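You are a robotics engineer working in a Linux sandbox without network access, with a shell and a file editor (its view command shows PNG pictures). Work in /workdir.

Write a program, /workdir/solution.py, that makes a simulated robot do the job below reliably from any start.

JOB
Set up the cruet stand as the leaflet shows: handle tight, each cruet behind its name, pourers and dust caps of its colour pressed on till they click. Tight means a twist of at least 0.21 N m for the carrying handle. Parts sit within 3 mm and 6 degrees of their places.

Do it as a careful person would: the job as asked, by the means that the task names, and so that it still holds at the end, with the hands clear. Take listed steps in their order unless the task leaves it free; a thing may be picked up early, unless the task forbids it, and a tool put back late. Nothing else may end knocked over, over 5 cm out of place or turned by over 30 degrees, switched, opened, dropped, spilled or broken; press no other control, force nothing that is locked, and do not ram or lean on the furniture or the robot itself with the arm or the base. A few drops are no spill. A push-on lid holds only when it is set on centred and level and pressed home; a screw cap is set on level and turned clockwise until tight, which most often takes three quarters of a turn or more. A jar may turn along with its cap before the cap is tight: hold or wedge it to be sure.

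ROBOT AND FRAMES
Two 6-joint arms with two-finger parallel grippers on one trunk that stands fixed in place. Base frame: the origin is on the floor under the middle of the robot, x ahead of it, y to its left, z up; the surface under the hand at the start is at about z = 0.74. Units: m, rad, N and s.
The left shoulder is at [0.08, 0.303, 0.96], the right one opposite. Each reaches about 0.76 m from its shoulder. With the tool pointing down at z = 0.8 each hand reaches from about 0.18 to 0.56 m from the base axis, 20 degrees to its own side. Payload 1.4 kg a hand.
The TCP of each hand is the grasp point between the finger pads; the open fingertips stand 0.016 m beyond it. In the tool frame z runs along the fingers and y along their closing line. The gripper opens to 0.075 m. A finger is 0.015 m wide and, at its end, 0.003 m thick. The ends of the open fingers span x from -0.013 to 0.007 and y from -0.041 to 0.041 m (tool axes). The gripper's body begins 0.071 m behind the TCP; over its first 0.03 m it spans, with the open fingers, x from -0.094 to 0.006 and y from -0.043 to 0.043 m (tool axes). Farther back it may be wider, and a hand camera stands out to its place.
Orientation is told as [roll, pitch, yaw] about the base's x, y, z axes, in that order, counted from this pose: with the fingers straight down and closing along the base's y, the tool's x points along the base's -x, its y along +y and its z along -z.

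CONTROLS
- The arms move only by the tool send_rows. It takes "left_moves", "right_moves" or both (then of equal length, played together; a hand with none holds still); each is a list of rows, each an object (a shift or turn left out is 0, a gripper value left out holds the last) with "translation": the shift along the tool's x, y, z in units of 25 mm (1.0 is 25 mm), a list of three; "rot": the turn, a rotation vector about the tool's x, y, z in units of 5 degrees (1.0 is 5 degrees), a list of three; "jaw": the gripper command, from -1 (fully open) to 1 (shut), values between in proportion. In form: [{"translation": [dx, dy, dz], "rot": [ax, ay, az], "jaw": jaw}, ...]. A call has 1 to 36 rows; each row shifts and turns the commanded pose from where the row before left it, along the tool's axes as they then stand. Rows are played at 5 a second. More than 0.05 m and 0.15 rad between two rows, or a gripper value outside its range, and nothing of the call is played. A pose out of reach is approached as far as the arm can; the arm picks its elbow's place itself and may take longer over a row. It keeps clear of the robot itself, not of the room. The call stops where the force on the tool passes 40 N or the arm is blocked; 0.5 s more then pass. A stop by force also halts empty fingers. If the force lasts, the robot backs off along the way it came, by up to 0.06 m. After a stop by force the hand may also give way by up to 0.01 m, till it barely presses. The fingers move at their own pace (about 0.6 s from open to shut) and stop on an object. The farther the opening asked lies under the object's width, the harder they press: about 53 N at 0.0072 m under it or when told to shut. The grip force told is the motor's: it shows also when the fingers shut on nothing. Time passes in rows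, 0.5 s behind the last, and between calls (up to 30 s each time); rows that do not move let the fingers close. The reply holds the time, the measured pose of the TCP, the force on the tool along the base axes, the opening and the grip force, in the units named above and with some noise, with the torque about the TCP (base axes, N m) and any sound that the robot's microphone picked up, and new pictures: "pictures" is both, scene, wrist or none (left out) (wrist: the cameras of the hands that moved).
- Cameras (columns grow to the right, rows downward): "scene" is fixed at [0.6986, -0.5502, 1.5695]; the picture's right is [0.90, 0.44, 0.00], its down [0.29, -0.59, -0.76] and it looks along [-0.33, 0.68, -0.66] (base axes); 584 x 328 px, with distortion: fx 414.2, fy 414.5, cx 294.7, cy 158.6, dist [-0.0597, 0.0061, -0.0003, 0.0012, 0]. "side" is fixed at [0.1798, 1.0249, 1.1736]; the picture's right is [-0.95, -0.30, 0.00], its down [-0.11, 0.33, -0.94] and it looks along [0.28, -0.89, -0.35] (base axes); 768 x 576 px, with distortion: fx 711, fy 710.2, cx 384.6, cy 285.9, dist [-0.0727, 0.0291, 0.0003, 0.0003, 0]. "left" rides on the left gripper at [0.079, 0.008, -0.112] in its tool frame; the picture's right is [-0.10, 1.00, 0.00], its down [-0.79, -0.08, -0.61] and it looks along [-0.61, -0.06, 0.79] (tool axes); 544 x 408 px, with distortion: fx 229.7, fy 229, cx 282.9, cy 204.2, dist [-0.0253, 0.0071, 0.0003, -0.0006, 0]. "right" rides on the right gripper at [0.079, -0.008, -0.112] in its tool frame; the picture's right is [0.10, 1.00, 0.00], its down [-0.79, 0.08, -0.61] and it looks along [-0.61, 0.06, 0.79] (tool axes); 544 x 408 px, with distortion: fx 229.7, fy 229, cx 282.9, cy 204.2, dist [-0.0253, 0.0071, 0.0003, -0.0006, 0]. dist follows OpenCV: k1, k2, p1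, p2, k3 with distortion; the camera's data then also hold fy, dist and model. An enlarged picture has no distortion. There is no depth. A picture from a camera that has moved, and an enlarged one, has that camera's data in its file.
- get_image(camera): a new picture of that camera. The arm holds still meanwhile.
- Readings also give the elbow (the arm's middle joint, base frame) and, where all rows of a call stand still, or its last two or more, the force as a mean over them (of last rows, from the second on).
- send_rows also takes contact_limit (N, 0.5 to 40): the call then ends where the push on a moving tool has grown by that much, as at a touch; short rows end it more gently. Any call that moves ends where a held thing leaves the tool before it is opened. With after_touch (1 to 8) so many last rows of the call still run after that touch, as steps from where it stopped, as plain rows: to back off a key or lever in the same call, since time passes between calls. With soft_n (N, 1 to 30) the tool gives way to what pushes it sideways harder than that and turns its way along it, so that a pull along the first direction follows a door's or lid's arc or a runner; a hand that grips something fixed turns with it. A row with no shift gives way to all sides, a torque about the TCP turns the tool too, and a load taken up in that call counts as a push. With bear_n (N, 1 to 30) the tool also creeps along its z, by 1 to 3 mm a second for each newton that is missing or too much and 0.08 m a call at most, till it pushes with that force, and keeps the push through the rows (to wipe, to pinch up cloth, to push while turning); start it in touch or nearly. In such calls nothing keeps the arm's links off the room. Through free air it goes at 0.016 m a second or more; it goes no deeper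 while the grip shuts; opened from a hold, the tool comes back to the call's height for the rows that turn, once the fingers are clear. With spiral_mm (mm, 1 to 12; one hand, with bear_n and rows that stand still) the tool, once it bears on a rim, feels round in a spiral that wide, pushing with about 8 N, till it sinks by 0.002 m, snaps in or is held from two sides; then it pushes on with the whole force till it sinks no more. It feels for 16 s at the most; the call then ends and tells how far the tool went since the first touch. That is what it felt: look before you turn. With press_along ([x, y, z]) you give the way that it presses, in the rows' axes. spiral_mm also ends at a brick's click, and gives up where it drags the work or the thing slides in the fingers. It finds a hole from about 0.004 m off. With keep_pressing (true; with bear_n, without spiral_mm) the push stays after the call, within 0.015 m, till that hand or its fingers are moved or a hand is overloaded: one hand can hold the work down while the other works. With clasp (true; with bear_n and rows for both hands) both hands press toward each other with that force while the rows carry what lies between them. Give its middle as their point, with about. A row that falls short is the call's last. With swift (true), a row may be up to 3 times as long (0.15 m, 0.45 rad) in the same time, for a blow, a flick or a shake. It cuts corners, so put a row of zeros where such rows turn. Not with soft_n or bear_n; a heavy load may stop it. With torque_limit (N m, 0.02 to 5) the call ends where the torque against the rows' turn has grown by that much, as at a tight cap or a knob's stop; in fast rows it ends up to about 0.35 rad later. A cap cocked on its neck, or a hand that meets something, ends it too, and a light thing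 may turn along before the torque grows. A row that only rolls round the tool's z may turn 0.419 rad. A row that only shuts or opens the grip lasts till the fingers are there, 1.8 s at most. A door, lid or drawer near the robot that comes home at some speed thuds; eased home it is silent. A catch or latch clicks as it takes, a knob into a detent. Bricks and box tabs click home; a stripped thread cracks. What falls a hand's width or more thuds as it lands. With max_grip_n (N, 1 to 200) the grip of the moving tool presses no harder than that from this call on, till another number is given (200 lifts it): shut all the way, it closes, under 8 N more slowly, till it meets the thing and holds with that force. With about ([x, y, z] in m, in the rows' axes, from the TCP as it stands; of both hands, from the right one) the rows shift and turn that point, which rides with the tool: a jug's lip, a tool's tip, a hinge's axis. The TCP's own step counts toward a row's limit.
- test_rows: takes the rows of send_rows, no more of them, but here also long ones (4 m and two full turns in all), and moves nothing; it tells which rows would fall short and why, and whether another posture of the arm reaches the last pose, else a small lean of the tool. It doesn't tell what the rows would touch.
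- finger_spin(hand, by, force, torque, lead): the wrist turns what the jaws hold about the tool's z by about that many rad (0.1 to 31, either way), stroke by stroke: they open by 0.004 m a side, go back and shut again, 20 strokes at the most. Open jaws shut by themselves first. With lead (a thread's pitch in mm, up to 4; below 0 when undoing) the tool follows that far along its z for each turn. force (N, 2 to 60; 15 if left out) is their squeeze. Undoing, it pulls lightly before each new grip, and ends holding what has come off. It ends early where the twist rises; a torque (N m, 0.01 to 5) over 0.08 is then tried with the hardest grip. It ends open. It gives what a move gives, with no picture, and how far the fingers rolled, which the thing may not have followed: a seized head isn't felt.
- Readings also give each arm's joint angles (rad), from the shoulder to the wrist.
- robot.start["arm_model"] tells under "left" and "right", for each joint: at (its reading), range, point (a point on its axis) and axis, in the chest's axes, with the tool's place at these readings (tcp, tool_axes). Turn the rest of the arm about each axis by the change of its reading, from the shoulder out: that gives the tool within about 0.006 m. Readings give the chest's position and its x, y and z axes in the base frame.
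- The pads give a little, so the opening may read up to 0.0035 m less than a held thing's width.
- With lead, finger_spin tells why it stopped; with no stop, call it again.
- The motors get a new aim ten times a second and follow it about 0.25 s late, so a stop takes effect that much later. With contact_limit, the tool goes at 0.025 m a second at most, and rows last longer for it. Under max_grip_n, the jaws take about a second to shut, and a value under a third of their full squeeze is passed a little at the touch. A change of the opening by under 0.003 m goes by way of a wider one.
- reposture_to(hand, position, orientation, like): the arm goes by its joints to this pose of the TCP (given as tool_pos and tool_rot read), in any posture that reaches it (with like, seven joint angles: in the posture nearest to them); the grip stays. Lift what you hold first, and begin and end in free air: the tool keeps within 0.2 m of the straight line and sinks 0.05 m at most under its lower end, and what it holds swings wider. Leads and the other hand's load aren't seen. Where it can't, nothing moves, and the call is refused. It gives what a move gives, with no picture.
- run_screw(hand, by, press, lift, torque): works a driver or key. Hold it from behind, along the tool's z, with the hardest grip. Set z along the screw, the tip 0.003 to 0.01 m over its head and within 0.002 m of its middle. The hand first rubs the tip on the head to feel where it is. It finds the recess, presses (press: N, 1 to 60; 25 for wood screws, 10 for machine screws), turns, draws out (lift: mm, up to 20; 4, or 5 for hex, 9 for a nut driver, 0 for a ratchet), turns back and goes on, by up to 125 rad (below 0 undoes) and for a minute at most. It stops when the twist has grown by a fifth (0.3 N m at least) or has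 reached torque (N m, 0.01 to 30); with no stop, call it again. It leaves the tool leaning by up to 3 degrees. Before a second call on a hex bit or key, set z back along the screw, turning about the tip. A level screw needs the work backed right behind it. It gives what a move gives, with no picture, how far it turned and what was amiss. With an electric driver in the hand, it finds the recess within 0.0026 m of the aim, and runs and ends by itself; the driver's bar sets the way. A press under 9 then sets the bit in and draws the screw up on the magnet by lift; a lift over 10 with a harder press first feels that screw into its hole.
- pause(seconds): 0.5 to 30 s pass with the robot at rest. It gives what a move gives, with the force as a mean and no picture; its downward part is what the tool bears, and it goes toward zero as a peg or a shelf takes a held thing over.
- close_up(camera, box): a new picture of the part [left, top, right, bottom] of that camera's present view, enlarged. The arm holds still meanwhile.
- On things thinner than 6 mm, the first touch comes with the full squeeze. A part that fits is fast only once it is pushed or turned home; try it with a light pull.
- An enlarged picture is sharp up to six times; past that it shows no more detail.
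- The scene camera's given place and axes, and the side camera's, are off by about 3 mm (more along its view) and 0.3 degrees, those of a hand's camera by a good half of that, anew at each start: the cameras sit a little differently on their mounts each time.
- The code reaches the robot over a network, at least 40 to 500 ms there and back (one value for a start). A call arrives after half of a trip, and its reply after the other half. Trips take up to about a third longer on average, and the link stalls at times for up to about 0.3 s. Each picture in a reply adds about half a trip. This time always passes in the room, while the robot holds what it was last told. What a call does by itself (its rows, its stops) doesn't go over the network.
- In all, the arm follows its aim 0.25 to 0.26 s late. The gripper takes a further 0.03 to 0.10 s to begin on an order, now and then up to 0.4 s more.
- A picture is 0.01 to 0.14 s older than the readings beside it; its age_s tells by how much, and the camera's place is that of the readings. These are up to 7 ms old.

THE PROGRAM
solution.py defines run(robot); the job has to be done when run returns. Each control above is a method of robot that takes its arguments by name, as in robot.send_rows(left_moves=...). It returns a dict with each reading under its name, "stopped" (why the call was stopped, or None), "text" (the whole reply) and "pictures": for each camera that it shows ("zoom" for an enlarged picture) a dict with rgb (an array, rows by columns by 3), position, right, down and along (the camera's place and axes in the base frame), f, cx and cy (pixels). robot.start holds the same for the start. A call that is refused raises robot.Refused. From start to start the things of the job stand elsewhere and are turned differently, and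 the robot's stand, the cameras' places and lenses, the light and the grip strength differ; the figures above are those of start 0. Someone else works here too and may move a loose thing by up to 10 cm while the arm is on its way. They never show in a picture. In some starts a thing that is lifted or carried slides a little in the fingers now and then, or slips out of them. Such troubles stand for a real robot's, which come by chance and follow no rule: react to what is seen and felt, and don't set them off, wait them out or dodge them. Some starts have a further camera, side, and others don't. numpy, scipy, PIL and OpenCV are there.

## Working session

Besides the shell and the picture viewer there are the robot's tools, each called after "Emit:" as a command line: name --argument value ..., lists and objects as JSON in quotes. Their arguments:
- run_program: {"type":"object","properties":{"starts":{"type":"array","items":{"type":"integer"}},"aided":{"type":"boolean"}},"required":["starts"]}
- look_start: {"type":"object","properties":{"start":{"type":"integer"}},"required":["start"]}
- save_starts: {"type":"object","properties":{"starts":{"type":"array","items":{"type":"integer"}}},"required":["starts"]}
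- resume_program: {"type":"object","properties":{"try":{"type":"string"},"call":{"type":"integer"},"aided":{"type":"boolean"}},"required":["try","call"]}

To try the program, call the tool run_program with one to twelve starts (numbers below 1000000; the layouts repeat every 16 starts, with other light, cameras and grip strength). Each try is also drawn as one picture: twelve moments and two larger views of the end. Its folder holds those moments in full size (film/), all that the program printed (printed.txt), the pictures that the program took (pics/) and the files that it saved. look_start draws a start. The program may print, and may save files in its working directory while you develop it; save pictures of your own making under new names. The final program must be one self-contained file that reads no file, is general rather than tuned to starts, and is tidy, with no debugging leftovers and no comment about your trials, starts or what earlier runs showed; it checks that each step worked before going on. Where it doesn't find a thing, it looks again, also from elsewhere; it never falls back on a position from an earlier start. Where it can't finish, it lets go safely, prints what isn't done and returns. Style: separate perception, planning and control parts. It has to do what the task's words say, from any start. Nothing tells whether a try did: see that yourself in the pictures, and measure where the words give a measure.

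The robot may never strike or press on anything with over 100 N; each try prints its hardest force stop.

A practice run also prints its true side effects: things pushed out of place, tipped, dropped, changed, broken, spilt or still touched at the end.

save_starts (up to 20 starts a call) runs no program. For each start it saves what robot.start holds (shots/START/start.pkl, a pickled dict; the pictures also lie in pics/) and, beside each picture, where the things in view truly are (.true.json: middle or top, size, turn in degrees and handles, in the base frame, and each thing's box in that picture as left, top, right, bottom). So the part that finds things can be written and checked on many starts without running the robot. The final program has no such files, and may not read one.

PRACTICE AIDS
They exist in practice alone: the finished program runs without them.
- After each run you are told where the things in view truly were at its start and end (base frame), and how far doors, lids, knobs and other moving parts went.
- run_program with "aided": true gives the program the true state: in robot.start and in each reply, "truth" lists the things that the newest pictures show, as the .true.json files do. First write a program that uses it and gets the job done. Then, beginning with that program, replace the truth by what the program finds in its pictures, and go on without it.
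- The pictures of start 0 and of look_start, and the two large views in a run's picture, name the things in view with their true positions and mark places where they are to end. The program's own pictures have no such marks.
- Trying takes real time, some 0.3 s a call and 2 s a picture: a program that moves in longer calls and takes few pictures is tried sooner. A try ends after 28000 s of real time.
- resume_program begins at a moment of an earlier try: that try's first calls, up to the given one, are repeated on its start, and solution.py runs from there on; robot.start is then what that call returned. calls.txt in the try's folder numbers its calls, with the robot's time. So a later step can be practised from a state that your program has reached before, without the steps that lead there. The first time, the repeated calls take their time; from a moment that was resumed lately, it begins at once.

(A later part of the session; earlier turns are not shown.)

```bash
cd /workdir && cat src/a_geometry.py src/b_arm.py src/h_plan.py
```

```text
from functools import lru_cache
from itertools import product

import cv2
import numpy as np
from scipy.ndimage import distance_transform_edt
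from scipy.sparse.csgraph import dijkstra
from scipy.spatial import ConvexHull
from scipy.spatial.transform import Rotation

MM = 0.001
DEG = np.pi / 180
UP = np.array([0.0, 0.0, 1.0])


# ======================================================================================
# Geometry: poses are 4 x 4 matrices in the robot's base frame
# ======================================================================================

def rot_x(a):
    c, s = np.cos(a), np.sin(a)
    return np.array([[1, 0, 0], [0, c, -s], [0, s, c]])


def rot_y(a):
    c, s = np.cos(a), np.sin(a)
    return np.array([[c, 0, s], [0, 1, 0], [-s, 0, c]])


def rot_z(a):
    c, s = np.cos(a), np.sin(a)
    return np.array([[c, -s, 0], [s, c, 0], [0, 0, 1]])


def rot_of(vector):
    return cv2.Rodrigues(np.array(vector, float))[0]


def vector_of(rotation):
    return Rotation.from_matrix(rotation).as_rotvec()


def pose_of(position=(0, 0, 0), rotation=np.eye(3)):
    pose = np.eye(4)
    pose[:3, :3], pose[:3, 3] = rotation, position
    return pose


def inverse(pose):
    return pose_of(-pose[:3, :3].T @ pose[:3, 3], pose[:3, :3].T)


def carry(pose, points):
    return np.asarray(points) @ pose[:3, :3].T + pose[:3, 3]


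def shifted(pose, shift):
    return pose_of(pose[:3, 3] + shift, pose[:3, :3])


def raised(pose, height):
    return shifted(pose, UP * height)


def nudged(pose, step):
    """The pose shifted by step[:3] and turned by step[3:] about its own origin."""
    return pose_of(pose[:3, 3] + step[:3], rot_of(step[3:]) @ pose[:3, :3])


def step_between(start, end):
    return np.r_[end[:3, 3] - start[:3, 3], vector_of(end[:3, :3] @ start[:3, :3].T)]


def spin(angle):
    return pose_of(rotation=rot_z(angle))


def turned_about(axis, angle, pose):
    """The pose turned about the upright through a point."""
    return pose_of(axis) @ spin(angle) @ pose_of(-axis) @ pose


def unit(vector):
    return vector / max(norm(vector), 1e-12)


def yaw_of(pose):
    return np.arctan2(pose[1, 0], pose[0, 0])


def lean_of(pose):
    return np.arccos(np.clip(pose[2, 2], -1, 1))


def wrap(angle, period=2 * np.pi):
    return (angle + period / 2) % period - period / 2


def norm(vectors):
    return np.linalg.norm(vectors, axis=-1)


# ======================================================================================
# Arm kinematics, in the frame of the arm's root; both arms share these angles:
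# azimuth, shoulder, elbow, wrist pitch, wrist yaw, roll
# ======================================================================================

TOOL_DOWN = np.diag([-1.0, 1.0, -1.0])
SHOULDER_OUT, UPPER_ARM, FOREARM, WRIST_DROP = 0.02, 0.264, np.array([0.245, 0, 0.06]), 0.074
WRIST_TO_TCP = np.array([0.044, 0, 0.1663])
JOINT_LOW = np.array([-1.9, -1.0, 0.45, -1.536, -1.45, -2.059])
JOINT_HIGH = np.array([1.9, 2.0, 2.8, 1.536, 1.45, 2.059])


def tool_rotation(azimuth, tilt):
    """Fingers tilted from straight down toward the azimuth, closing level and across it."""
    return rot_z(azimuth) @ rot_y(-tilt) @ TOOL_DOWN


def arm_chain(q):
    """The tool's pose, and a point on and the direction of each joint's axis."""
    plane = rot_z(q[0])
    shoulder = plane[:, 0] * SHOULDER_OUT
    elbow = shoulder + plane @ rot_y(q[1])[:, 2] * UPPER_ARM
    forearm_end = elbow + plane @ rot_y(q[1] + q[2] - np.pi / 2) @ FOREARM
    link = plane @ rot_y(q[1] + q[2] + q[3] - np.pi)
    wrist = forearm_end - link[:, 2] * WRIST_DROP
    rotation = link @ rot_x(q[4]) @ rot_z(q[5]) @ TOOL_DOWN
    points = np.array([np.zeros(3), shoulder, elbow, forearm_end, wrist, wrist])
    axes = np.array([UP, plane[:, 1], plane[:, 1], plane[:, 1], link[:, 0], -rotation[:, 2]])
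    return pose_of(wrist + rotation @ WRIST_TO_TCP, rotation), points, axes


def arm_jacobian(q, point):
    """Velocity of a point that rides with the tool, and the tool's turn, for each joint (6 x 6)."""
    _, points, axes = arm_chain(q)
    return np.c_[np.cross(axes, point - points), axes].T


def arm_angles(poses):
    """Joint angles (elbow up) for tool poses; out of reach, the elbow's falls below its range."""
    x, y, z = np.moveaxis(poses[..., :3, 3] - poses[..., :3, :3] @ WRIST_TO_TCP, -1, 0)
    azimuth = np.arctan2(y, x)
    c, s = np.cos(azimuth)[..., None], np.sin(azimuth)[..., None]
    row_x, row_y, row_z = np.moveaxis(poses[..., :3, :3] @ TOOL_DOWN, -2, 0)
    ahead, aside = c * row_x + s * row_y, c * row_y - s * row_x
    pitch = np.arctan2(ahead[..., 2], row_z[..., 2])
    out = np.hypot(x, y) - SHOULDER_OUT + WRIST_DROP * np.sin(pitch)
    up = z + WRIST_DROP * np.cos(pitch)
    forearm = norm(FOREARM)
    cosine = (out ** 2 + up ** 2 - UPPER_ARM ** 2 - forearm ** 2) / (2 * UPPER_ARM * forearm)
    bend = np.arccos(np.clip(cosine, -1, 1))
    shoulder = np.arctan2(out, up) - np.arctan2(forearm * np.sin(bend), UPPER_ARM + forearm * np.cos(bend))
    elbow = bend + np.arctan2(FOREARM[2], FOREARM[0])
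    return np.stack([azimuth, shoulder, elbow, pitch + np.pi - shoulder - elbow,
                     -np.arcsin(np.clip(aside[..., 2], -1, 1)), np.arctan2(aside[..., 0], aside[..., 1])], axis=-1)


def joint_margin(q):
    return np.minimum(q - JOINT_LOW, JOINT_HIGH - q).min(axis=-1)


# ======================================================================================
# Planning: free room, routes, grasps and viewpoints
# ======================================================================================

TRUNK = trunk_shape()
WALL_BEHIND_LEAFLET = Shape().solid_box(550, 50, 0, 700, y=270)
FAR = 0.03
GRIP_POINT = np.array([-1.5, 0, 10]) * MM
FINGER_ENDS = np.array([[6, 0, 16], [-8, 0, 16]]) * MM
MAX_OPENING, RELEASE_PLAY = 0.075, 0.012
HOVER, LEAD_IN = 0.045, 0.018
GRIPPER_BALLS = np.array([(-44, 0, -130), (-45, 0, -70), (-5, 0, -15), (70, 0, -120)]) * MM
BALL_RADII = np.array([42, 35, 48, 55, 55, 60, 55, 55, 55, 80, 50, 35]) * MM


def distance_to(things, points, within=FAR):
    """Distance from the points to the nearest of the things (shape, pose); exact up to 'within'."""
    flat = points.reshape(-1, 3)
    nearest = np.full(len(flat), within)
    for shape, pose in things:
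        local = carry(inverse(pose), flat)
        near = np.nonzero(np.all((local > shape.low - within) & (local < shape.high + within), axis=1))[0]
        nearest[near] = np.minimum(nearest[near], shape.distance(local[near]))
    return nearest.reshape(points.shape[:-1])


def placed(parts):
    return [(part.shape, part.pose) for part in parts]


def sight(eyes, points, parts):
    """For each eye, the share of the points that no part hides."""
    shares = np.linspace(0.02, 0.8, 28)[:, None, None, None] ** 1.5
    blocked = distance_to(placed(parts), points + shares * (eyes[:, None] - points), MM) < 0
    return 1 - blocked.any(axis=0).mean(axis=1)


def arm_balls(hand, poses):
    """Centres of the coarse balls (BALL_RADII) that fill the arm at each tool pose, from the wrist's on."""
    q = hand.angles_for(poses) + hand.joints.offset
    level = np.c_[np.cos(q[:, 0]), np.sin(q[:, 0]), np.zeros(len(q))]
    shoulder, pitch = q[:, 1:2], q[:, 1:4].sum(axis=1, keepdims=True) - np.pi
    ahead, above = level * np.cos(pitch) - UP * np.sin(pitch), level * np.sin(pitch) + UP * np.cos(pitch)
    wrist = poses[:, :3, 3] - poses[:, :3, :3] @ WRIST_TO_TCP
    bend = wrist + WRIST_DROP * above
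    elbow = hand.root.position + level * (SHOULDER_OUT + UPPER_ARM * np.sin(shoulder)) + UP * UPPER_ARM * np.cos(shoulder)
    links = [wrist + 0.065 * ahead, wrist - 0.03 * ahead] + [bend + share * (elbow - bend) for share in (0, 0.33, 0.66, 1)]
    links += [elbow + share * (hand.root.position - elbow) for share in (0.33, 0.66)]
    return np.stack(links + [poses[:, :3, 3] + poses[:, :3, :3] @ ball for ball in GRIPPER_BALLS], axis=1)


class Room:
    """The room that a hand has among the obstacles, with a given opening and with what it carries.
    The other arm counts at the tool poses given for it."""

    def __init__(self, hand, obstacles, opening, load=None, other_at=None):
        self.hand, self.things = hand, placed(obstacles) + [(TRUNK, np.eye(4))]
        self.things += [(WALL_BEHIND_LEAFLET, thing.pose) for thing in obstacles if thing.kind is KINDS['leaflet']]
        self.spheres = gripper_spheres(round(opening / MM))
        if load is not None:
            skin = carry(load.local, load.shape.skin)
            self.spheres = np.vstack([self.spheres, np.c_[skin, np.zeros(len(skin))]])
        self.tips = np.nonzero(self.spheres[:, 2] > -0.005)[0]
        self.other_arm = None if other_at is None else arm_balls(hand.other, np.array(other_at))

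    def arm_gap(self, balls):
        gaps = norm(balls[:, :, None, None] - self.other_arm) - BALL_RADII[:, None, None] - BALL_RADII
        return gaps.min(axis=(1, 2, 3), initial=1.0)

    def clearance(self, poses, support=None):
        """Least distance to anything at each tool pose, up to FAR; -1 out of reach.
        Given a support's height, the fingertips may come close to that level."""
        result = np.full(len(poses), -1.0)
        reached = joint_margin(self.hand.angles_for(poses)) > 0.03
        poses = poses[reached]
        balls = arm_balls(self.hand, poses)
        points = self.spheres[:, :3] @ poses[:, :3, :3].transpose(0, 2, 1) + poses[:, None, :3, 3]
        if support is not None:
            heights = points[:, self.tips, 2] - support
            points[:, self.tips, 2] += np.where((heights > 0.002) & (heights < 0.012), 0.012 - heights, 0)
        points, radii = np.concatenate([points, balls[:, :3]], axis=1), np.r_[self.spheres[:, 3], BALL_RADII[:3]]
        gaps = np.minimum(distance_to(self.things, points, FAR + 0.02), points[..., 2] - TABLE_Z) - radii
        result[reached] = np.minimum(np.where(gaps + radii >= FAR + 0.02, FAR, gaps).min(axis=1), FAR)
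        if self.other_arm is not None:
            result[reached] = np.minimum(result[reached], self.arm_gap(balls))
        return result


def heading_of(hand, pose):
    """The azimuth of the tool, counted the way the wrist can turn."""
    reach = pose[:3, 3] - hand.root.position
    azimuth = np.arctan2(reach[1], reach[0])
    return azimuth + wrap(np.arctan2(-pose[0, 1], pose[1, 1]) - azimuth)


def blend(hand, start, end, shares):
    """Poses between two; a held thing that is upright at both stays upright."""
    headings = [heading_of(hand, pose) for pose in (start, end)]
    first, last = (rot_z(-heading) @ pose[:3, :3] for heading, pose in zip(headings, (start, end)))
    tip = vector_of(last @ first.T)
    return np.array([pose_of(start[:3, 3] + share * (end[:3, 3] - start[:3, 3]),
                             rot_z(np.interp(share, (0, 1), headings)) @ rot_of(share * tip) @ first) for share in shares])


def span(hand, start, end):
    """About how far the farthest part of the hand travels between two poses."""
    turn = abs(heading_of(hand, end) - heading_of(hand, start)) + abs(lean_of(end) - lean_of(start))
    return norm(end[:3, 3] - start[:3, 3]) + 0.12 * turn


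def straight(hand, start, end, step):
    count = int(np.ceil(span(hand, start, end) / step + 1e-6))
    return blend(hand, start, end, np.arange(1, count + 1) / count)


def plan_route(room, start, goal, rng):
    """Corner poses of a free way to the goal, or None. Near its ends it may be as tight as they are."""
    hand = room.hand
    ends = np.array([start, goal])
    tight = room.clearance(ends)
    if tight[1] == -1:
        return None

    def free(poses, margin):
        from_ends = norm(poses[:, None, :3, 3] - ends[:, :3, 3])
        needed = np.minimum(margin, (np.maximum(tight, -0.01) - 0.002 + 0.25 * from_ends).min(axis=1))
        return (room.clearance(poses) >= needed) | ((tight[0] == -1) & (from_ends[:, 0] < 0.03))

    for margin, samples in ((0.022, 0), (0.022, 120), (0.014, 200), (0.008, 250)):
        nodes = [raised(pose, height) for pose in ends for height in (0.03, 0.06, 0.11)]
        for pose in blend(hand, start, goal, rng.choice([0, 0.3, 0.5, 0.7, 1], samples)):
            position = rng.uniform(ends[:, :3, 3].min(axis=0) - 0.13, ends[:, :3, 3].max(axis=0) + 0.13)
            position[2] = TABLE_Z + rng.uniform(0.08, 0.30)
            nodes.append(pose_of(position, rot_z(rng.normal(0, 0.3)) @ pose[:3, :3] @ rot_y(rng.normal(0, 0.12))))
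        nodes = np.array(nodes)
        nodes = np.concatenate([ends, nodes[free(nodes, margin + 0.004)][:70]])
        headings = np.array([heading_of(hand, node) for node in nodes])
        costs = norm(nodes[:, None, :3, 3] - nodes[:, :3, 3]) + 0.05 * np.abs(headings[:, None] - headings) + 0.03
        checked = set()
        for _ in range(250):
            before = dijkstra(costs, directed=False, indices=1, return_predecessors=True)[1]
            way = [0]
            while before[way[-1]] >= 0:
                way.append(before[way[-1]])
            if len(way) == 1:
                break
            for a, b in set(zip(way, way[1:])) - checked:
                if not free(straight(hand, nodes[a], nodes[b], 0.012), margin).all():
                    costs[a, b] = costs[b, a] = 0
                    break
                checked.add((a, b))
            else:
                return nodes[way[1:]]
    return None


def grasp_on(kind, tilt, offset=0.0):
    """The tool's pose in a part's frame: closing across it, with the fingertips down to its floor."""
    rotation = tool_rotation(0, tilt)
    drop = -((FINGER_ENDS - GRIP_POINT) @ rotation[2]).min()
    return pose_of((offset, 0, kind.floor + drop) - rotation @ GRIP_POINT, rotation)


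def spins_of(kind):
    return np.array([spin(angle) for angle in np.arange(0, 2 * np.pi - 1e-6, kind.symmetry or 10 * DEG)])


def backed_off(pose, distance):
    """The pose drawn away from what lies between the fingers: upward and back along them."""
    return shifted(pose, unit(UP - pose[:3, 2]) * distance)


def comfort(hand, poses, clearance, wanted=0.012):
    """A cost, 0 at best, for poses that are tight or near the joints' limits; inf where they won't do."""
    margin = joint_margin(hand.angles_for(poses))
    cost = 3 * np.maximum(1 - clearance / wanted, 0) ** 2 + 2 * np.maximum(1 - margin / 0.3, 0) ** 2
    return np.where(clearance > 0.002, cost, np.inf)


def sweep_costs(room, poses, moves, support=None):
    """The worst comfort of each pose over some moves from it."""
    costs = np.zeros(len(poses))
    for move in moves:
        open_ = np.nonzero(np.isfinite(costs))[0]
        if len(open_):
            moved = np.array([move(pose) for pose in poses[open_]])
            costs[open_] = np.maximum(costs[open_], comfort(room.hand, moved, room.clearance(moved, support)))
    return costs


def approach_opening(kind):
    return min(kind.width + 0.018, MAX_OPENING)


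def pick_costs(hand, part, grasp, others):
    """Tool poses from all sides for one grasp of a loose part, and their costs."""
    poses = part.pose @ spins_of(part.kind) @ grasp
    room = Room(hand, others, approach_opening(part.kind))
    moves = [lambda pose, d=d: backed_off(pose, d) for d in (0, 0.02, HOVER)]
    moves += [lambda pose: raised(pose, part.kind.lift)]
    costs = sweep_costs(room, poses, moves, max(part.position[2], TABLE_Z) if lean_of(part.pose) < 0.5 else TABLE_Z)
    eyes = np.array([backed_off(pose, HOVER) for pose in poses]) @ hand.camera.local[:, 3]
    marks = carry(part.pose @ grasp, np.array([[x, y, 0.006] for x in (-0.006, 0.006) for y in (-0.006, 0.006)]))
    for failed in (pose for user, pose in part.failed_grasps if user is hand):
        costs += 0.8 * np.exp(-(norm((poses - failed)[:, :3, :3].reshape(-1, 9)) / 0.8) ** 2)
    return poses, costs + 0.7 * (1 - sight(eyes[:, :3], marks, others))


def place_costs(hand, part, grasp, seat, others):
    """The costs of putting the part on its seat from each side."""
    poses = seat.pose @ spins_of(part.kind) @ grasp
    room = Room(hand, others, part.kind.width + RELEASE_PLAY)
    moves = [lambda pose, d=d: raised(pose, d) for d in (0, seat.depth / 2, seat.depth + LEAD_IN)]
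    moves += [lambda pose, d=d: backed_off(pose, d) for d in (0.02, HOVER)]
    costs = sweep_costs(room, poses, moves)
    eyes = poses @ hand.camera.local[:, 3] + np.r_[UP * seat.depth, 0]
    marks = seat.mouth + np.array([[x, y, 0] for x in (-0.01, 0.01) for y in (-0.01, 0.01)])
    return costs + 0.7 * (1 - sight(eyes[:, :3], marks, [other for other in others if other is not seat.host]))


def best_side(hand, part, grasp, seat, others):
    """The part's turns on its seat that the hand goes through, the angle of that clockwise stroke, and its cost."""
    spins, costs = spins_of(part.kind), place_costs(hand, part, grasp, seat, others)
    best = (spins[:1], 0.0, np.inf)
    for first in np.nonzero(np.isfinite(costs))[0]:
        for steps in range(4, 19) if seat.screwed else [0]:
            stroke = (first - np.arange(steps + 1)) % len(costs)
            cost = costs[stroke].max() / 2 + costs[stroke].mean() / 2 + (8 / steps if steps else 0)
            if cost < best[2]:
                best = (spins[stroke[::4]], steps * 2 * np.pi / len(costs), cost)
    return best


def plan_transfer(hands, part, seat, others):
    """The hand and the grasp that suit both taking and seating the part, with the tool's poses at the seat; or None."""
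    best, least = None, np.inf
    choices = sorted((1.5 * (tilt - seat.best_tilt) ** 2 + 20 * abs(offset), tilt, offset)
                     for tilt in np.arange(-1.05, 1.6, 0.15) for offset in part.kind.offsets)
    for (cost, tilt, offset), hand in product(choices, hands):
        if cost < least:
            grasp = grasp_on(part.kind, tilt, offset)
            poses, costs = pick_costs(hand, part, grasp, others)
            cost += costs.min()
        if cost < least:
            sides, _, placing = best_side(hand, part, grasp, seat, others)
            cost += placing
        if cost < least:
            best, least = (hand, inverse(part.pose) @ poses[costs.argmin()], seat.pose @ sides @ grasp), cost
    return best


def plan_overlook(room, pose):
    """The pose raised toward the height at which the hand clears any loose thing, as far as there is room."""
    lowest = (carry(pose, room.spheres[:, :3])[:, 2] - room.spheres[:, 3]).min()
    poses = np.array([raised(pose, rise) for rise in np.linspace(max(TABLE_Z + 0.15 - lowest, 0), 0, 6)])
    return poses[np.argmax(np.r_[room.clearance(poses[:-1]) > 0.012, True])]


def view_poses(hand, target, distances):
    """Tool poses that show the target clear of the fingers, with their lines of sight and distances."""
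    mount = hand.camera.local
    rotations = np.array([tool_rotation(azimuth, tilt) for azimuth in np.arange(24) * np.pi / 12 for tilt in np.arange(6) * 0.2])
    rotations, distances = np.repeat(rotations, len(distances), axis=0), np.tile(distances, len(rotations))
    lines = rotations @ mount[:3, :3] @ unit(np.array([0, -0.38, 1]))
    poses = np.tile(np.eye(4), (len(lines), 1, 1))
    poses[:, :3, :3], poses[:, :3, 3] = rotations, target - lines * distances[:, None] - rotations @ mount[:3, 3]
    reached = joint_margin(hand.angles_for(poses)) > 0.05
    return poses[reached], lines[reached], distances[reached]


def sameness(lines, target, eyes):
    """How nearly each line of sight repeats those from the eyes."""
    return sum(np.exp(-(norm(lines - unit(target - eye)) / 0.45) ** 2) for eye in eyes)


def best_view(room, poses, costs, marks, things):
    hand = room.hand
    costs = costs + [span(hand, hand.tool.pose, pose) for pose in poses]
    costs += comfort(hand, poses, room.clearance(poses) - 0.012, 0.018)
    usable = np.nonzero(np.isfinite(costs))[0]
    hidden = 1 - sight((poses[usable] @ hand.camera.local[:, 3])[:, :3], marks, things)
    return poses[usable[np.argmin(costs[usable] + 3 * hidden)]] if len(usable) else None


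def plan_view(hand, part, things, seen_from=(), lowest=TABLE_Z):
    """A tool pose near the present one that shows the part well, from a side not used yet; or None."""
    target = carry(part.pose, part.shape.middle)
    poses, lines, distances = view_poses(hand, target, max(0.17, 2.3 * part.shape.radius) * 1.25 ** np.arange(7))
    costs = 1.5 * np.log(distances) + 2 * sameness(lines, target, seen_from) + np.where(poses[:, 2, 3] > lowest, 0, np.inf)
    marks = carry(part.pose, part.shape.skin[::max(1, len(part.shape.skin) // 12)]) + UP * 0.002
    room = Room(hand, things, hand.opening, other_at=[hand.other.tool.pose])
    return best_view(room, poses, costs, marks, [thing for thing in things if thing is not part])


def plan_lookout(hand, seat, things, working_poses):
    """A tool pose out of the other arm's way, from which to watch the seat across that hand's line of sight."""
    room = Room(hand, things, hand.opening, other_at=[hand.other.tool.pose, *working_poses])
    poses, lines, distances = view_poses(hand, seat.mouth, np.arange(0.3, 0.85, 0.05))
    gaps = room.arm_gap(arm_balls(hand, poses))
    costs = 1.5 * np.log(distances) + 3 * np.maximum(1 - gaps / 0.1, 0) ** 2 + np.where(poses[:, 2, 3] > 0.93, 0, np.inf)
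    costs += 3 * sameness(lines, seat.mouth, [hand.other.camera.position])
    marks = seat.mouth + np.array([[x, y, z] for x in (-1, 1) for y in (-1, 1) for z in (-1, 2)]) * 0.008
    return best_view(room, poses, costs, marks, [thing for thing in things if thing not in (seat.host, hand.other.load)])


def plan_retreat(hand, working_poses):
    """Where the hand is to wait while the other goes through these poses: where it is, if that leaves room."""
    other, side = hand.other, np.sign(hand.root.position[1])
    corners = [other.tool.pose, *working_poses]
    way = np.concatenate([straight(other, start, end, 0.05) for start, end in zip(corners, corners[1:])])
    places = [hand.tool.pose]
    for azimuth in side * np.array([0, 0.45, 0.9]):
        places.append(pose_of(hand.root.position + rot_z(azimuth) @ (0.2, 0, 0.04), tool_rotation(azimuth, 0)))
    gaps = Room(hand, [], hand.opening, other_at=[*way, *(raised(pose, 0.08) for pose in way)]).arm_gap(arm_balls(hand, np.array(places)))
    return places[np.argmax(np.minimum(gaps, 0.05))]
```

```bash
cd /workdir && cat src/k_job.py src/m_run.py src/dev.py src/full.py src/d_parts.py
```

```text
# ======================================================================================
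# The job: getting about and looking round
# ======================================================================================

# Places high over the near edge of the table to look from: reach, turn toward the middle, tilt.
STATIONS = [(0.24, 0.3, 0.25), (0.3, 0.7, 0.15), (0.3, -0.2, 0.4), (0.2, 0.0, 0.1)]


class Scout:
    def __init__(self, world):
        self.world, self.rng = world, np.random.default_rng(0)

    def room(self, hand):
        return Room(hand, self.world.others(hand.load), hand.opening, hand.load, [hand.other.tool.pose])

    def travel(self, hand, goal):
        route = None if goal is None else plan_route(self.room(hand), hand.tool.pose, goal, self.rng)
        if route is None:
            raise Setback('the %s hand has no free way' % hand.name)
        for corner in route:
            hand.move(corner)

    def try_travel(self, hand, goal):
        """A journey that is worth making but that the job can do without."""
        route = None if goal is None else plan_route(self.room(hand), hand.tool.pose, goal, self.rng)
        for corner in route if route is not None and span(hand, hand.tool.pose, goal) > 0.01 else ():
            hand.move(corner)

    def make_way(self, hand, working_poses):
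        self.try_travel(hand, plan_retreat(hand, working_poses))

    def go_to_stations(self, station):
        reach, inward, tilt = station
        for hand in self.world.hands:
            azimuth = -np.sign(hand.root.position[1]) * inward
            if hand.load is None:
                self.try_travel(hand, pose_of(hand.root.position + rot_z(azimuth) @ (reach, 0, 0.06), tool_rotation(azimuth, tilt)))

    def find_base(self):
        """Finds the base in whichever camera shows it best; gives the views, placed relative to it."""
        world, base = self.world, self.world.base
        for station in STATIONS:
            self.go_to_stations(station)
            views = [world.wide_view(eye) for eye in world.eyes]
            found = {view: search([Evidence(view, [])], base.kind, base.kind.rests['standing'])[0] for view in views}
            for view in sorted(views, key=lambda view: -found[view][0]):
                if found[view][0] > GOOD_SCORE and base.lost:
                    base.put(None, found[view][1], spread((30, 30, 0.1), (0.05, 0.05, 5)))
                    base.lost = world.fit(view, view.eye.camera, [base]).get(base, 0) < GOOD_FIT
            if not base.lost:
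                break
        else:
            raise Setback('the base is nowhere to be seen')
        views = [view for view in views if found[view][0] > GOOD_SCORE and world.sees(view.eye, base) or view.eye not in world.hands]
        return {view: inverse(base.pose) @ view.eye.camera.pose for view in views}

    def survey(self):
        """Finds everything on the table, and meanwhile learns from the base how each arm truly stands."""
        world, base = self.world, self.world.base
        for hand in world.hands:
            fingers = carry(hand.tool.pose, [[0, y, z] for y in (-0.05, 0.05) for z in (-0.03, 0.02)])
            world.fit(world.enlarged_view(hand, hand.tool, fingers), hand.camera, [hand.tool])
        views = self.find_base()

        def find(names):
            for view, on_base in views.items():
                view.pose = base.pose @ on_base
            for name in names:
                world.find(world.parts[name], list(views))

        find(['leaflet', 'other leaflet'])
        for hand in world.hands:
            self.make_way(hand.other, [pose_of(base.position + UP * 0.22, tool_rotation(0, 0))])
            tried, measured = [hand.camera.position], sum(view.eye is hand for view in views)
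            while measured < 3 and len(tried) < 6:
                self.try_travel(hand, plan_view(hand, base, world.others(), tried, lowest=0.94))
                tried.append(hand.camera.position)
                if world.sees(hand, base):
                    views[world.wide_view(hand)] = inverse(base.pose) @ hand.camera.pose
                    measured += 1
        find(['leaflet', 'other leaflet', 'rack', *ORDER])
        self.look_round(fresh=False)

    def notice_moves(self, eyes):
        """Looks whether the loose things are still in their places; tells whether any is not."""
        world = self.world
        views = [world.wide_view(eye) for eye in eyes]
        moved = [part for part in world.others() if part.parent is None and 'leaflet' not in part.name and world.has_moved(part, views)]
        for part in moved:
            part.lost = True
        return bool(moved)

    def look_round(self, fresh=True):
        """Searches for all that is lost: from where the cameras are, then from one station after another."""
        world = self.world
        lost = lambda: [part for part in world.parts.values() if part.lost and 'leaflet' not in part.name]
        if fresh:
            self.notice_moves(world.eyes)
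        for station in [None, *STATIONS]:
            if lost():
                if station is not None:
                    self.go_to_stations(station)
                views = [world.wide_view(eye) for eye in world.eyes]
                for part in lost():
                    world.find_again(part, views)


def run(robot):
    job = Job(World(robot))
    try:
        job.survey()
        for _ in range(2):
            job.assemble()
            if not job.inspect():
                break
    except Setback as setback:
        print('Stopped: %s.' % setback)
    undone = [part.name for part, seat in job.world.seats.items() if not seat.holds(part)]
    print('Not done: %s.' % ', '.join(undone) if undone else 'The cruet stand is set up.')


# ---------------------------------------------------------------- development harness
import pickle, time, os, sys, traceback
np.set_printoptions(precision=2,suppress=True,linewidth=220)
class Rec:
    def __init__(s,robot): s.r=robot; s.log=[('start',{},robot.start)]; s.last=robot.start; s.Refused=robot.Refused; s.start=robot.start; s.truth={}; s.note(robot.start)
    def note(s,r):
        for t in r.get('truth') or []: s.truth[t['name']]=t
    def __getattr__(s,n):
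        def f(**k):
            t0=time.time(); r=getattr(s.r,n)(**k); r['real']=(t0,time.time()); s.log.append((n,k,r)); s.note(r)
            if 'left_tool_pos' in r: s.last=r
            return r
        return f
    def dump(s): pickle.dump(s.log,open('log.pkl','wb')); pickle.dump(META,open('meta.pkl','wb'))
DBG=None
def dbg(*a):
    if DBG: print(f'[{len(RB.log)-1}]',*a,file=DBG,flush=True)
def harness(main):
    def run(robot):
        global DBG,RB
        RB=Rec(robot); DBG=open('dbg.txt','w'); os.makedirs('fit',exist_ok=True)
        try: main(RB)
        finally: RB.dump()
    return run
def overlay(view,sets):
    im=view.rgb.astype(np.uint8).copy()
    for e in sets:
        for p,m,s in zip(e.outline.pixels,e.misfit,e.score):
            cv2.circle(im,(int(p[0]*16),int(p[1]*16)),14,(0,255,255) if abs(m)<1.5 and s>.1 else (255,0,255),-1,cv2.LINE_AA,4)
    return im
def save_fit(view,tag=''):
    if DBG: cv2.imwrite(f'fit/{len(RB.log)-1:04d}{tag}.jpg',overlay(view,getattr(view,'edge_sets',[]))[:,:,::-1])
TRUE_NAMES={'base':'marble base','rack':'peg block','leaflet':'leaflet','other leaflet':'leaflet','guard':'walnut guard','handle':'carrying handle','green cruet':'oil cruet','red cruet':'vinegar cruet','green pourer':'green pourer','red pourer':'red pourer','green cap':'green dust cap','red cap':'red dust cap'}
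def truth_pose(T,n):
    t=T.get(TRUE_NAMES[n])
    if t is None: return None
    x,y,z=t['centre']; R=rot_z(t['yaw']*DEG)
    if n=='base': return pose_of([x,y,.74],R)@pose_of([0,.0091,0])
    if n=='leaflet': return pose_of([x,y,.74],R)@pose_of([0,-.0965,0])
    return pose_of([x,y,z-KINDS[n].shape.middle[2]],R)
def spy():
    fit0=World.fit
    nm=lambda b:getattr(b,'name','fingers')
    def fit(self,view,camera,bodies,*a,**k):
        pre=[inverse(camera.pose)@b.pose for b in bodies]; c0=camera.pose
        q=fit0(self,view,camera,bodies,*a,**k)
        eye=[e.name for e in self.eyes if e.camera is camera][0]
        dbg('   fit',eye,' '.join(f'{nm(b)} {q.get(b,-1):.2f} {np.round(c0[:3,:3]@step_between(p,inverse(camera.pose)@b.pose)[:3]*1000,1)}' for b,p in zip(bodies,pre)))
        save_fit(view)
        META[len(RB.log)-1]=dict(camera=camera.pose,bodies=[nm(b) for b in bodies],poses={n:p.pose for n,p in self.parts.items() if not p.lost},tools={h.name:(h.tool.pose,h.opening) for h in self.hands},q=[q.get(b,-1) for b in bodies])
        return q
    World.fit=fit
    def wrap_(cls,name,before=None,after=None):
        f0=getattr(cls,name)
        def f(self,*a,**k):
            if before: dbg(name,before(self,*a,**k))
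            r=f0(self,*a,**k)
            if after: dbg(name+' ->',after(self,r,*a,**k))
            return r
        setattr(cls,name,f)
    def where(part):
        tp=truth_pose(RB.truth,part.name)
        return f"{part.name} {'LOST' if part.lost else ''} {np.round(part.position,3)} lean {lean_of(part.pose)/DEG:.0f}"+('' if tp is None else f" err {np.round((carry(part.pose,part.shape.middle)-carry(tp,part.shape.middle))*1000,1)}")
    def state(part,seat): return f"{part.name} off {np.round(seat.offset(part)*1000,1)} turn {np.round(step_between(part.pose,seat.target(part,0))[3:]/DEG,1)} fast {part.fast} TRUE {true_offset(part,seat)}"
    wrap_(World,'find',after=lambda s,r,p,v:where(p))
    wrap_(World,'find_again',after=lambda s,r,p,v:where(p))
    wrap_(World,'choose',before=lambda s,p,riv,e:f"{p.name} {[x.name for x in e]} {[(np.round(x[:3,3],3).tolist(),round(lean_of(x)/DEG)) for x,_ in riv]}")
    wrap_(Scout,'notice_moves',after=lambda s,r,e:[p.name for p in s.world.parts.values() if p.lost])
    wrap_(Job,'mount',before=lambda s,p:'===== '+p.name,after=lambda s,r,p:RB.dump() or '')
    wrap_(Job,'pick',before=lambda s,p,h,g,o:f"{p.name} {h.name} tilt {np.pi-lean_of(g):.2f}",after=lambda s,r,p,h,g,o:f"w {h.opening}")
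    for n in ('bring_over','enter','bed','click','screw','insert','confirm_entry'): wrap_(Job,n,after=lambda s,r,h,p,seat:state(p,seat)+' '+h.sounds)
    wrap_(Hand,'press',after=lambda s,r,pt,f,sway=0:f"{f} {sway} F {s.reply[s.name+'_force']} {s.sounds} "+(state(s.load,WORLD.seats[s.load]) if s.load else ''))
    wrap_(Hand,'wiggle',after=lambda s,r,pt,f,a:f"{f} "+(state(s.load,WORLD.seats[s.load]) if s.load else ''))
    wrap_(Job,'turn',after=lambda s,r,h,p,a,f,**k:f"{a/DEG:.0f} stop {r} twist {h.twist(p.position):.2f} F {h.reply[h.name+'_force']} h {WORLD.seats[p].height(p)*1000:.1f} "+str([(t['centre'],t['yaw']) for t in (RB.truth.get(n) for n in ('carrying handle','marble base')) if t]))
    wrap_(Job,'recover',before=lambda s,p,put_back:put_back)
    wrap_(Job,'set_down',before=lambda s,h,p,pose:pose[:3,3])
    wrap_(Job,'inspect',after=lambda s,r:[p.name for p in r])
    init0=World.__init__
    def init(self,robot):
        global WORLD; WORLD=self; init0(self,robot)
    World.__init__=init
    i0=Setback.__init__
    def si(self,*a): i0(self,*a); dbg('SETBACK',*a)
    Setback.__init__=si
META={}
def true_offset(part,seat):
    T=RB.truth; t=T.get(TRUE_NAMES[part.name]); h=seat.host
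    if t is None or TRUE_NAMES[h.name] not in T: return None
    hp=truth_pose(T,h.name)
    if h.name!='base': hp=pose_of(np.array(T[TRUE_NAMES[h.name]]['centre'])-h.pose[:3,:3]@h.shape.middle,h.pose[:3,:3])
    return np.round((np.array(t['centre'])-carry(hp@seat.local,part.shape.middle))*1000,1).tolist(),t['tilt'],t['yaw']
final_run=run
def main(rb):
    spy(); final_run(rb)
run=harness(main)


# ======================================================================================
# Perception: the parts, the things around them and the gripper (sizes in mm)
# ======================================================================================

TABLE_Z = 0.74
WELL_X, WELL_FLOOR, POST_SHOULDER, STUD_TOP = 47, 16, 70, 94.3
GUARD_HEIGHT, HANDLE_LENGTH, CRUET_HEIGHT, PLUG_LENGTH, SPOUT_TOP, RACK_HEIGHT = 12, 120, 128, 16, 46, 28
LEAFLET_LEAN = 28 * DEG


def base_shape():
    """Origin: on the table under the post. The names lie toward -y, the green one toward -x."""
    shape = Shape().block(87.82, 44.9, 1.1, 24, 'marble', 'marble side', 0.3, y=-9.1)
    for sign, colour in ((-1, 'green'), (1, 'red')):
        shape.patch(*sorted((sign * 16.15, sign * 77.95)), -47.98, -30.16, 24.7, colour)
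        shape.bore(sign * WELL_X, 0, 23.07, WELL_FLOOR, 24, 'marble side', 0.15)
        shape.lathe([(0, WELL_FLOOR, 'marble', 0), (23.07, WELL_FLOOR)], sign * WELL_X)
    shape.lathe([(7.8, 24, 'brass', 1), (7.8, POST_SHOULDER, 'brass', 0.5), (0, POST_SHOULDER)])
    shape.block(5, 5, POST_SHOULDER, 80.3, 'brass', 'brass', 0.5)
    shape.lathe([(3.8, 80.3, 'brass', 0.5), (3.8, 92.8, 'brass', 0.5), (2.9, STUD_TOP, 'brass', 0.5), (0, STUD_TOP)])
    return shape.solid_box(88, 45, 0, 25, y=-9.1).solid_rods((8, 25, 81), (4, 81, 95))


def guard_shape():
    shape = Shape().block(77, 28.95, 0, GUARD_HEIGHT, 'walnut', 'walnut side')
    for x in (-WELL_X, WELL_X):
        shape.bore(x, 0, 23.35, 0, GUARD_HEIGHT, 'walnut side')
    return shape.square_bore(5.6, 0, GUARD_HEIGHT, 'walnut side', 0.3).solid_box(77, 29, 0, GUARD_HEIGHT)


def handle_shape():
    shape = Shape().lathe([
        (0, 0, 'brass', 0), (8.9, 0, 'brass', 1), (8.9, 18, 'brass', 1), (4.45, 24, 'brass', 1), (4.45, 86, 'walnut', 0.3),
        (8.3, 86, 'walnut', 0.3), (14.75, 91.6, 'walnut', 0.4), (14.75, 115.3, 'walnut', 0.4),
        (10.4, HANDLE_LENGTH, 'walnut', 0.4), (0, HANDLE_LENGTH)])
    return shape.solid_rods((9, 0, 22), (4.5, 22, 87), (15, 87, HANDLE_LENGTH))


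def cruet_shape(colour):
    glass = colour + ' glass'
    shape = Shape().lathe([
        (0, 0, glass, 0), (20.5, 0, glass, 0.3), (22, 2, glass, 0.3), (22, 19, colour, 1), (22.2, 19, colour, 1),
        (22.2, 49, glass, 1), (22, 49, glass, 0.6), (22, 84.5, glass, 0.6), (12.5, 104.7, glass, 1),
        (12.5, CRUET_HEIGHT, glass, 1), (0, CRUET_HEIGHT)])
    return shape.solid_rods((22, 0, 89), (18, 89, 99), (12.5, 99, CRUET_HEIGHT))


def pourer_shape(colour):
    """Origin: under the collar."""
    shape = Shape().lathe([
        (0, -PLUG_LENGTH, 'rubber', 0), (7, -PLUG_LENGTH, 'rubber', 0.7), (8.75, -13, 'rubber', 0.7), (8.75, 0, colour, 0),
        (13.85, 0, colour, 1), (13.85, 10.6, colour, 1), (12.6, 11.9, colour, 1), (5.1, 11.9, 'steel', 0.5),
        (3.45, 31.5, 'steel', 0.7), (3.45, 44.1, 'steel', 0.7), (2.2, SPOUT_TOP, 'steel', 0.5), (0, SPOUT_TOP)])
    return shape.solid_rods((9, -PLUG_LENGTH, 0), (14, 0, 12), (4.5, 12, SPOUT_TOP))


def cap_shape(colour):
    shape = Shape().lathe([
        (0, 0, colour, 0), (7.46, 0, colour, 1), (7.46, 13.45, colour, 1), (7.18, 13.45, colour, 1),
        (7.18, 18.8, colour, 1), (5.05, 22, colour, 1), (0, 22)])
    return shape.solid_rods((7.5, 0, 22))


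def rack_shape():
    return Shape().block(83, 28, 0, RACK_HEIGHT, 'beech', 'beech side').solid_box(83, 28, 0, RACK_HEIGHT)


def leaflet_shape():
    """Origin: the middle of its lower edge. It leans back toward +y, on a strut and a foot."""
    lean = rot_x(-LEAFLET_LEAN)
    shape = Shape().face((-210, 0, 0), (420, 0, 0), lean[:, 2] * 299, 'paper')
    shape.outline([lean @ (x, 0, z) for x, z in ((-210, 0), (210, 0), (210, 299), (-210, 299))], 1)
    shape.face((-210, 2, 0), (420, 0, 0), (0, 190, 0), 'marble side')
    shape.face((-210, 150, 0), (420, 0, 0), lean[:, 2] * 200 - (0, 148, 0), 'marble side')
    return shape.solid_box(212, 9, 0, 302, y=6, rotation=lean).solid_box(212, 55, 0, 130, y=135)


def trunk_shape():
    """The robot's beam, mast and shoulders, in the base frame."""
    shape = Shape().block(160, 420, 700, 860, 'gripper', 'gripper').solid_box(163, 432, 700, 885)
    shape.solid_box(100, 400, 885, 920, x=35).solid_rods((50, 900, 1300), x=30)
    for y in (-300, 300):
        shape.solid_rods((60, 900, 1030), x=60, y=y)
    return shape


@lru_cache(maxsize=None)
def gripper_shape(opening):
    """What the hand's camera sees of the gripper, in the tool frame, for an opening in mm."""
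    shape = Shape()
    # height, extent in x, inner and outer face; then the trust in the edges up to the next level
    levels = [(15.1, -6.4, 5.6, 0.1, 2.9, 1), (-12.2, -27.1, 5.8, 0.1, 7.6, 0.3),
              (-54.7, -63, 8.5, 4, 22.7, 0), (-68, -108, 8.5, 4, 24, 0)]
    for sign in (-1, 1):
        rings = [[(x, sign * (opening / 2 + y), z) for x, y in ((x1, y0), (x1, y1), (x0, y1), (x0, y0))]
                 for z, x0, x1, y0, y1, _ in levels]
        shape.outline(rings[0], 1)
        for lower, upper, level in zip(rings, rings[1:], levels):
            shape.hull(lower + upper, 'gripper')
            shape.lines += [(np.array(a) * MM, np.array(b) * MM, level[-1]) for a, b in zip(lower, upper)]
    shape.hull([(x, y, z) for x in (-92, 8) for y in (-64, 64) for z in (-64, -100)], 'gripper')
    return shape.solid_box(60, 64, -100, 16, x=-50)


@lru_cache(maxsize=None)
def gripper_spheres(opening):
    """Spheres (x, y, z, radius in m; tool frame) that fill the gripper and its camera."""
    spheres = []
    for z in (15, 10, 4, -3, -11, -19, -28, -37, -46, -57, -69):
        back = np.interp(z, (-47, -39, -27, -12, 15), (-106, -64, -44, -27, -7))
        thickness = np.interp(z, (-55, -12, 15), (23, 7, 2))
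        for x in np.linspace(back, 5, 2 + int((5 - back) / 13)):
            spheres += [(x, sign * (opening / 2 + y), z, 1) for sign in (-1, 1) for y in (1, thickness)]
    spheres += [(x, y, -81, 13) for x in (-80, -61, -42, -23, -4) for y in (-33, -11, 11, 33)]
    spheres += [(-44, 0, z, 34) for z in (-110, -135, -160, -190)] + [(-87, 0, -102, 18)]
    spheres += [(x, 0, -125, 9) for x in (5, 20, 35, 50, 65)] + [(86, y, -122, 18) for y in (-8, 8)]
    return np.array(spheres) * MM


class Kind:
    """A sort of thing.

    key: its most telling surface and that surface's height; symmetry: the turn that leaves it the same (0: any);
    grip: its width between the fingers and how far down it they may reach; offsets: places along it to grip;
    lift: the rise that frees it from its rest; play: how far it may shift and turn unnoticed;
    facing: the range of its yaw; in_rack: its height when it stands in the rack; on_side: the height and slope of its axis when it lies."""

    def __init__(self, shape, key, symmetry=0.0, grip=(0, 0), offsets=(0,), lift=20, weight=0.0, play=(0.15, 0.15),
                 facing=None, in_rack=None, on_side=None):
        self.shape, self.symmetry, self.weight, self.play = shape, symmetry, weight, play
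        self.key, self.mark, self.facing = SURFACE[key[0]], UP * key[1] * MM, facing or (0, symmetry)
        (self.width, self.floor), self.offsets, self.lift = np.array(grip) * MM, np.array(offsets) * MM, lift * MM
        self.rests = {}
        if in_rack is not None:
            self.rests['in the rack'] = self.resting(in_rack, 0)
        if shape.low[2] > -10 * MM:
            self.rests['standing'] = self.resting(0, 0)
        if on_side is not None:
            self.rests['lying'] = self.resting(on_side[0], (90 - on_side[1]) * DEG)

    def resting(self, height, lean):
        middle = rot_y(lean) @ self.shape.middle
        return pose_of((-middle[0], -middle[1], TABLE_Z + height * MM), rot_y(lean))


KINDS = {
    'base': Kind(base_shape(), ('marble', 24), 2 * np.pi, play=((0.1, 0.1, 0), (0, 0, 0.1))),
    'rack': Kind(rack_shape(), ('beech', RACK_HEIGHT), np.pi),
    'guard': Kind(guard_shape(), ('walnut', GUARD_HEIGHT), np.pi, grip=(58, 2.5), offsets=(0, 22, -22, 45, -45),
                  weight=0.5, play=(0.2, (0.3, 0.3, 1.5))),
    'handle': Kind(handle_shape(), ('brass', 55), grip=(30, 95), lift=35, weight=0.7, in_rack=6, on_side=(8.9, 3.7)),
}
for hue in ('green', 'red'):
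    KINDS[hue + ' cruet'] = Kind(cruet_shape(hue), (hue + ' glass', 70), grip=(25, 107), weight=1.2, play=(0.4, 0.7), on_side=(22, 0))
    KINDS[hue + ' pourer'] = Kind(pourer_shape(hue), (hue, 8), grip=(27.6, 2), lift=28, weight=0.1, in_rack=28.2, on_side=(13.9, 0))
    KINDS[hue + ' cap'] = Kind(cap_shape(hue), (hue, 11), grip=(15, 4), on_side=(7.5, 0))
KINDS['leaflet'] = KINDS['other leaflet'] = Kind(leaflet_shape(), ('paper', 130), 2 * np.pi, facing=(-165 * DEG, -15 * DEG))
```

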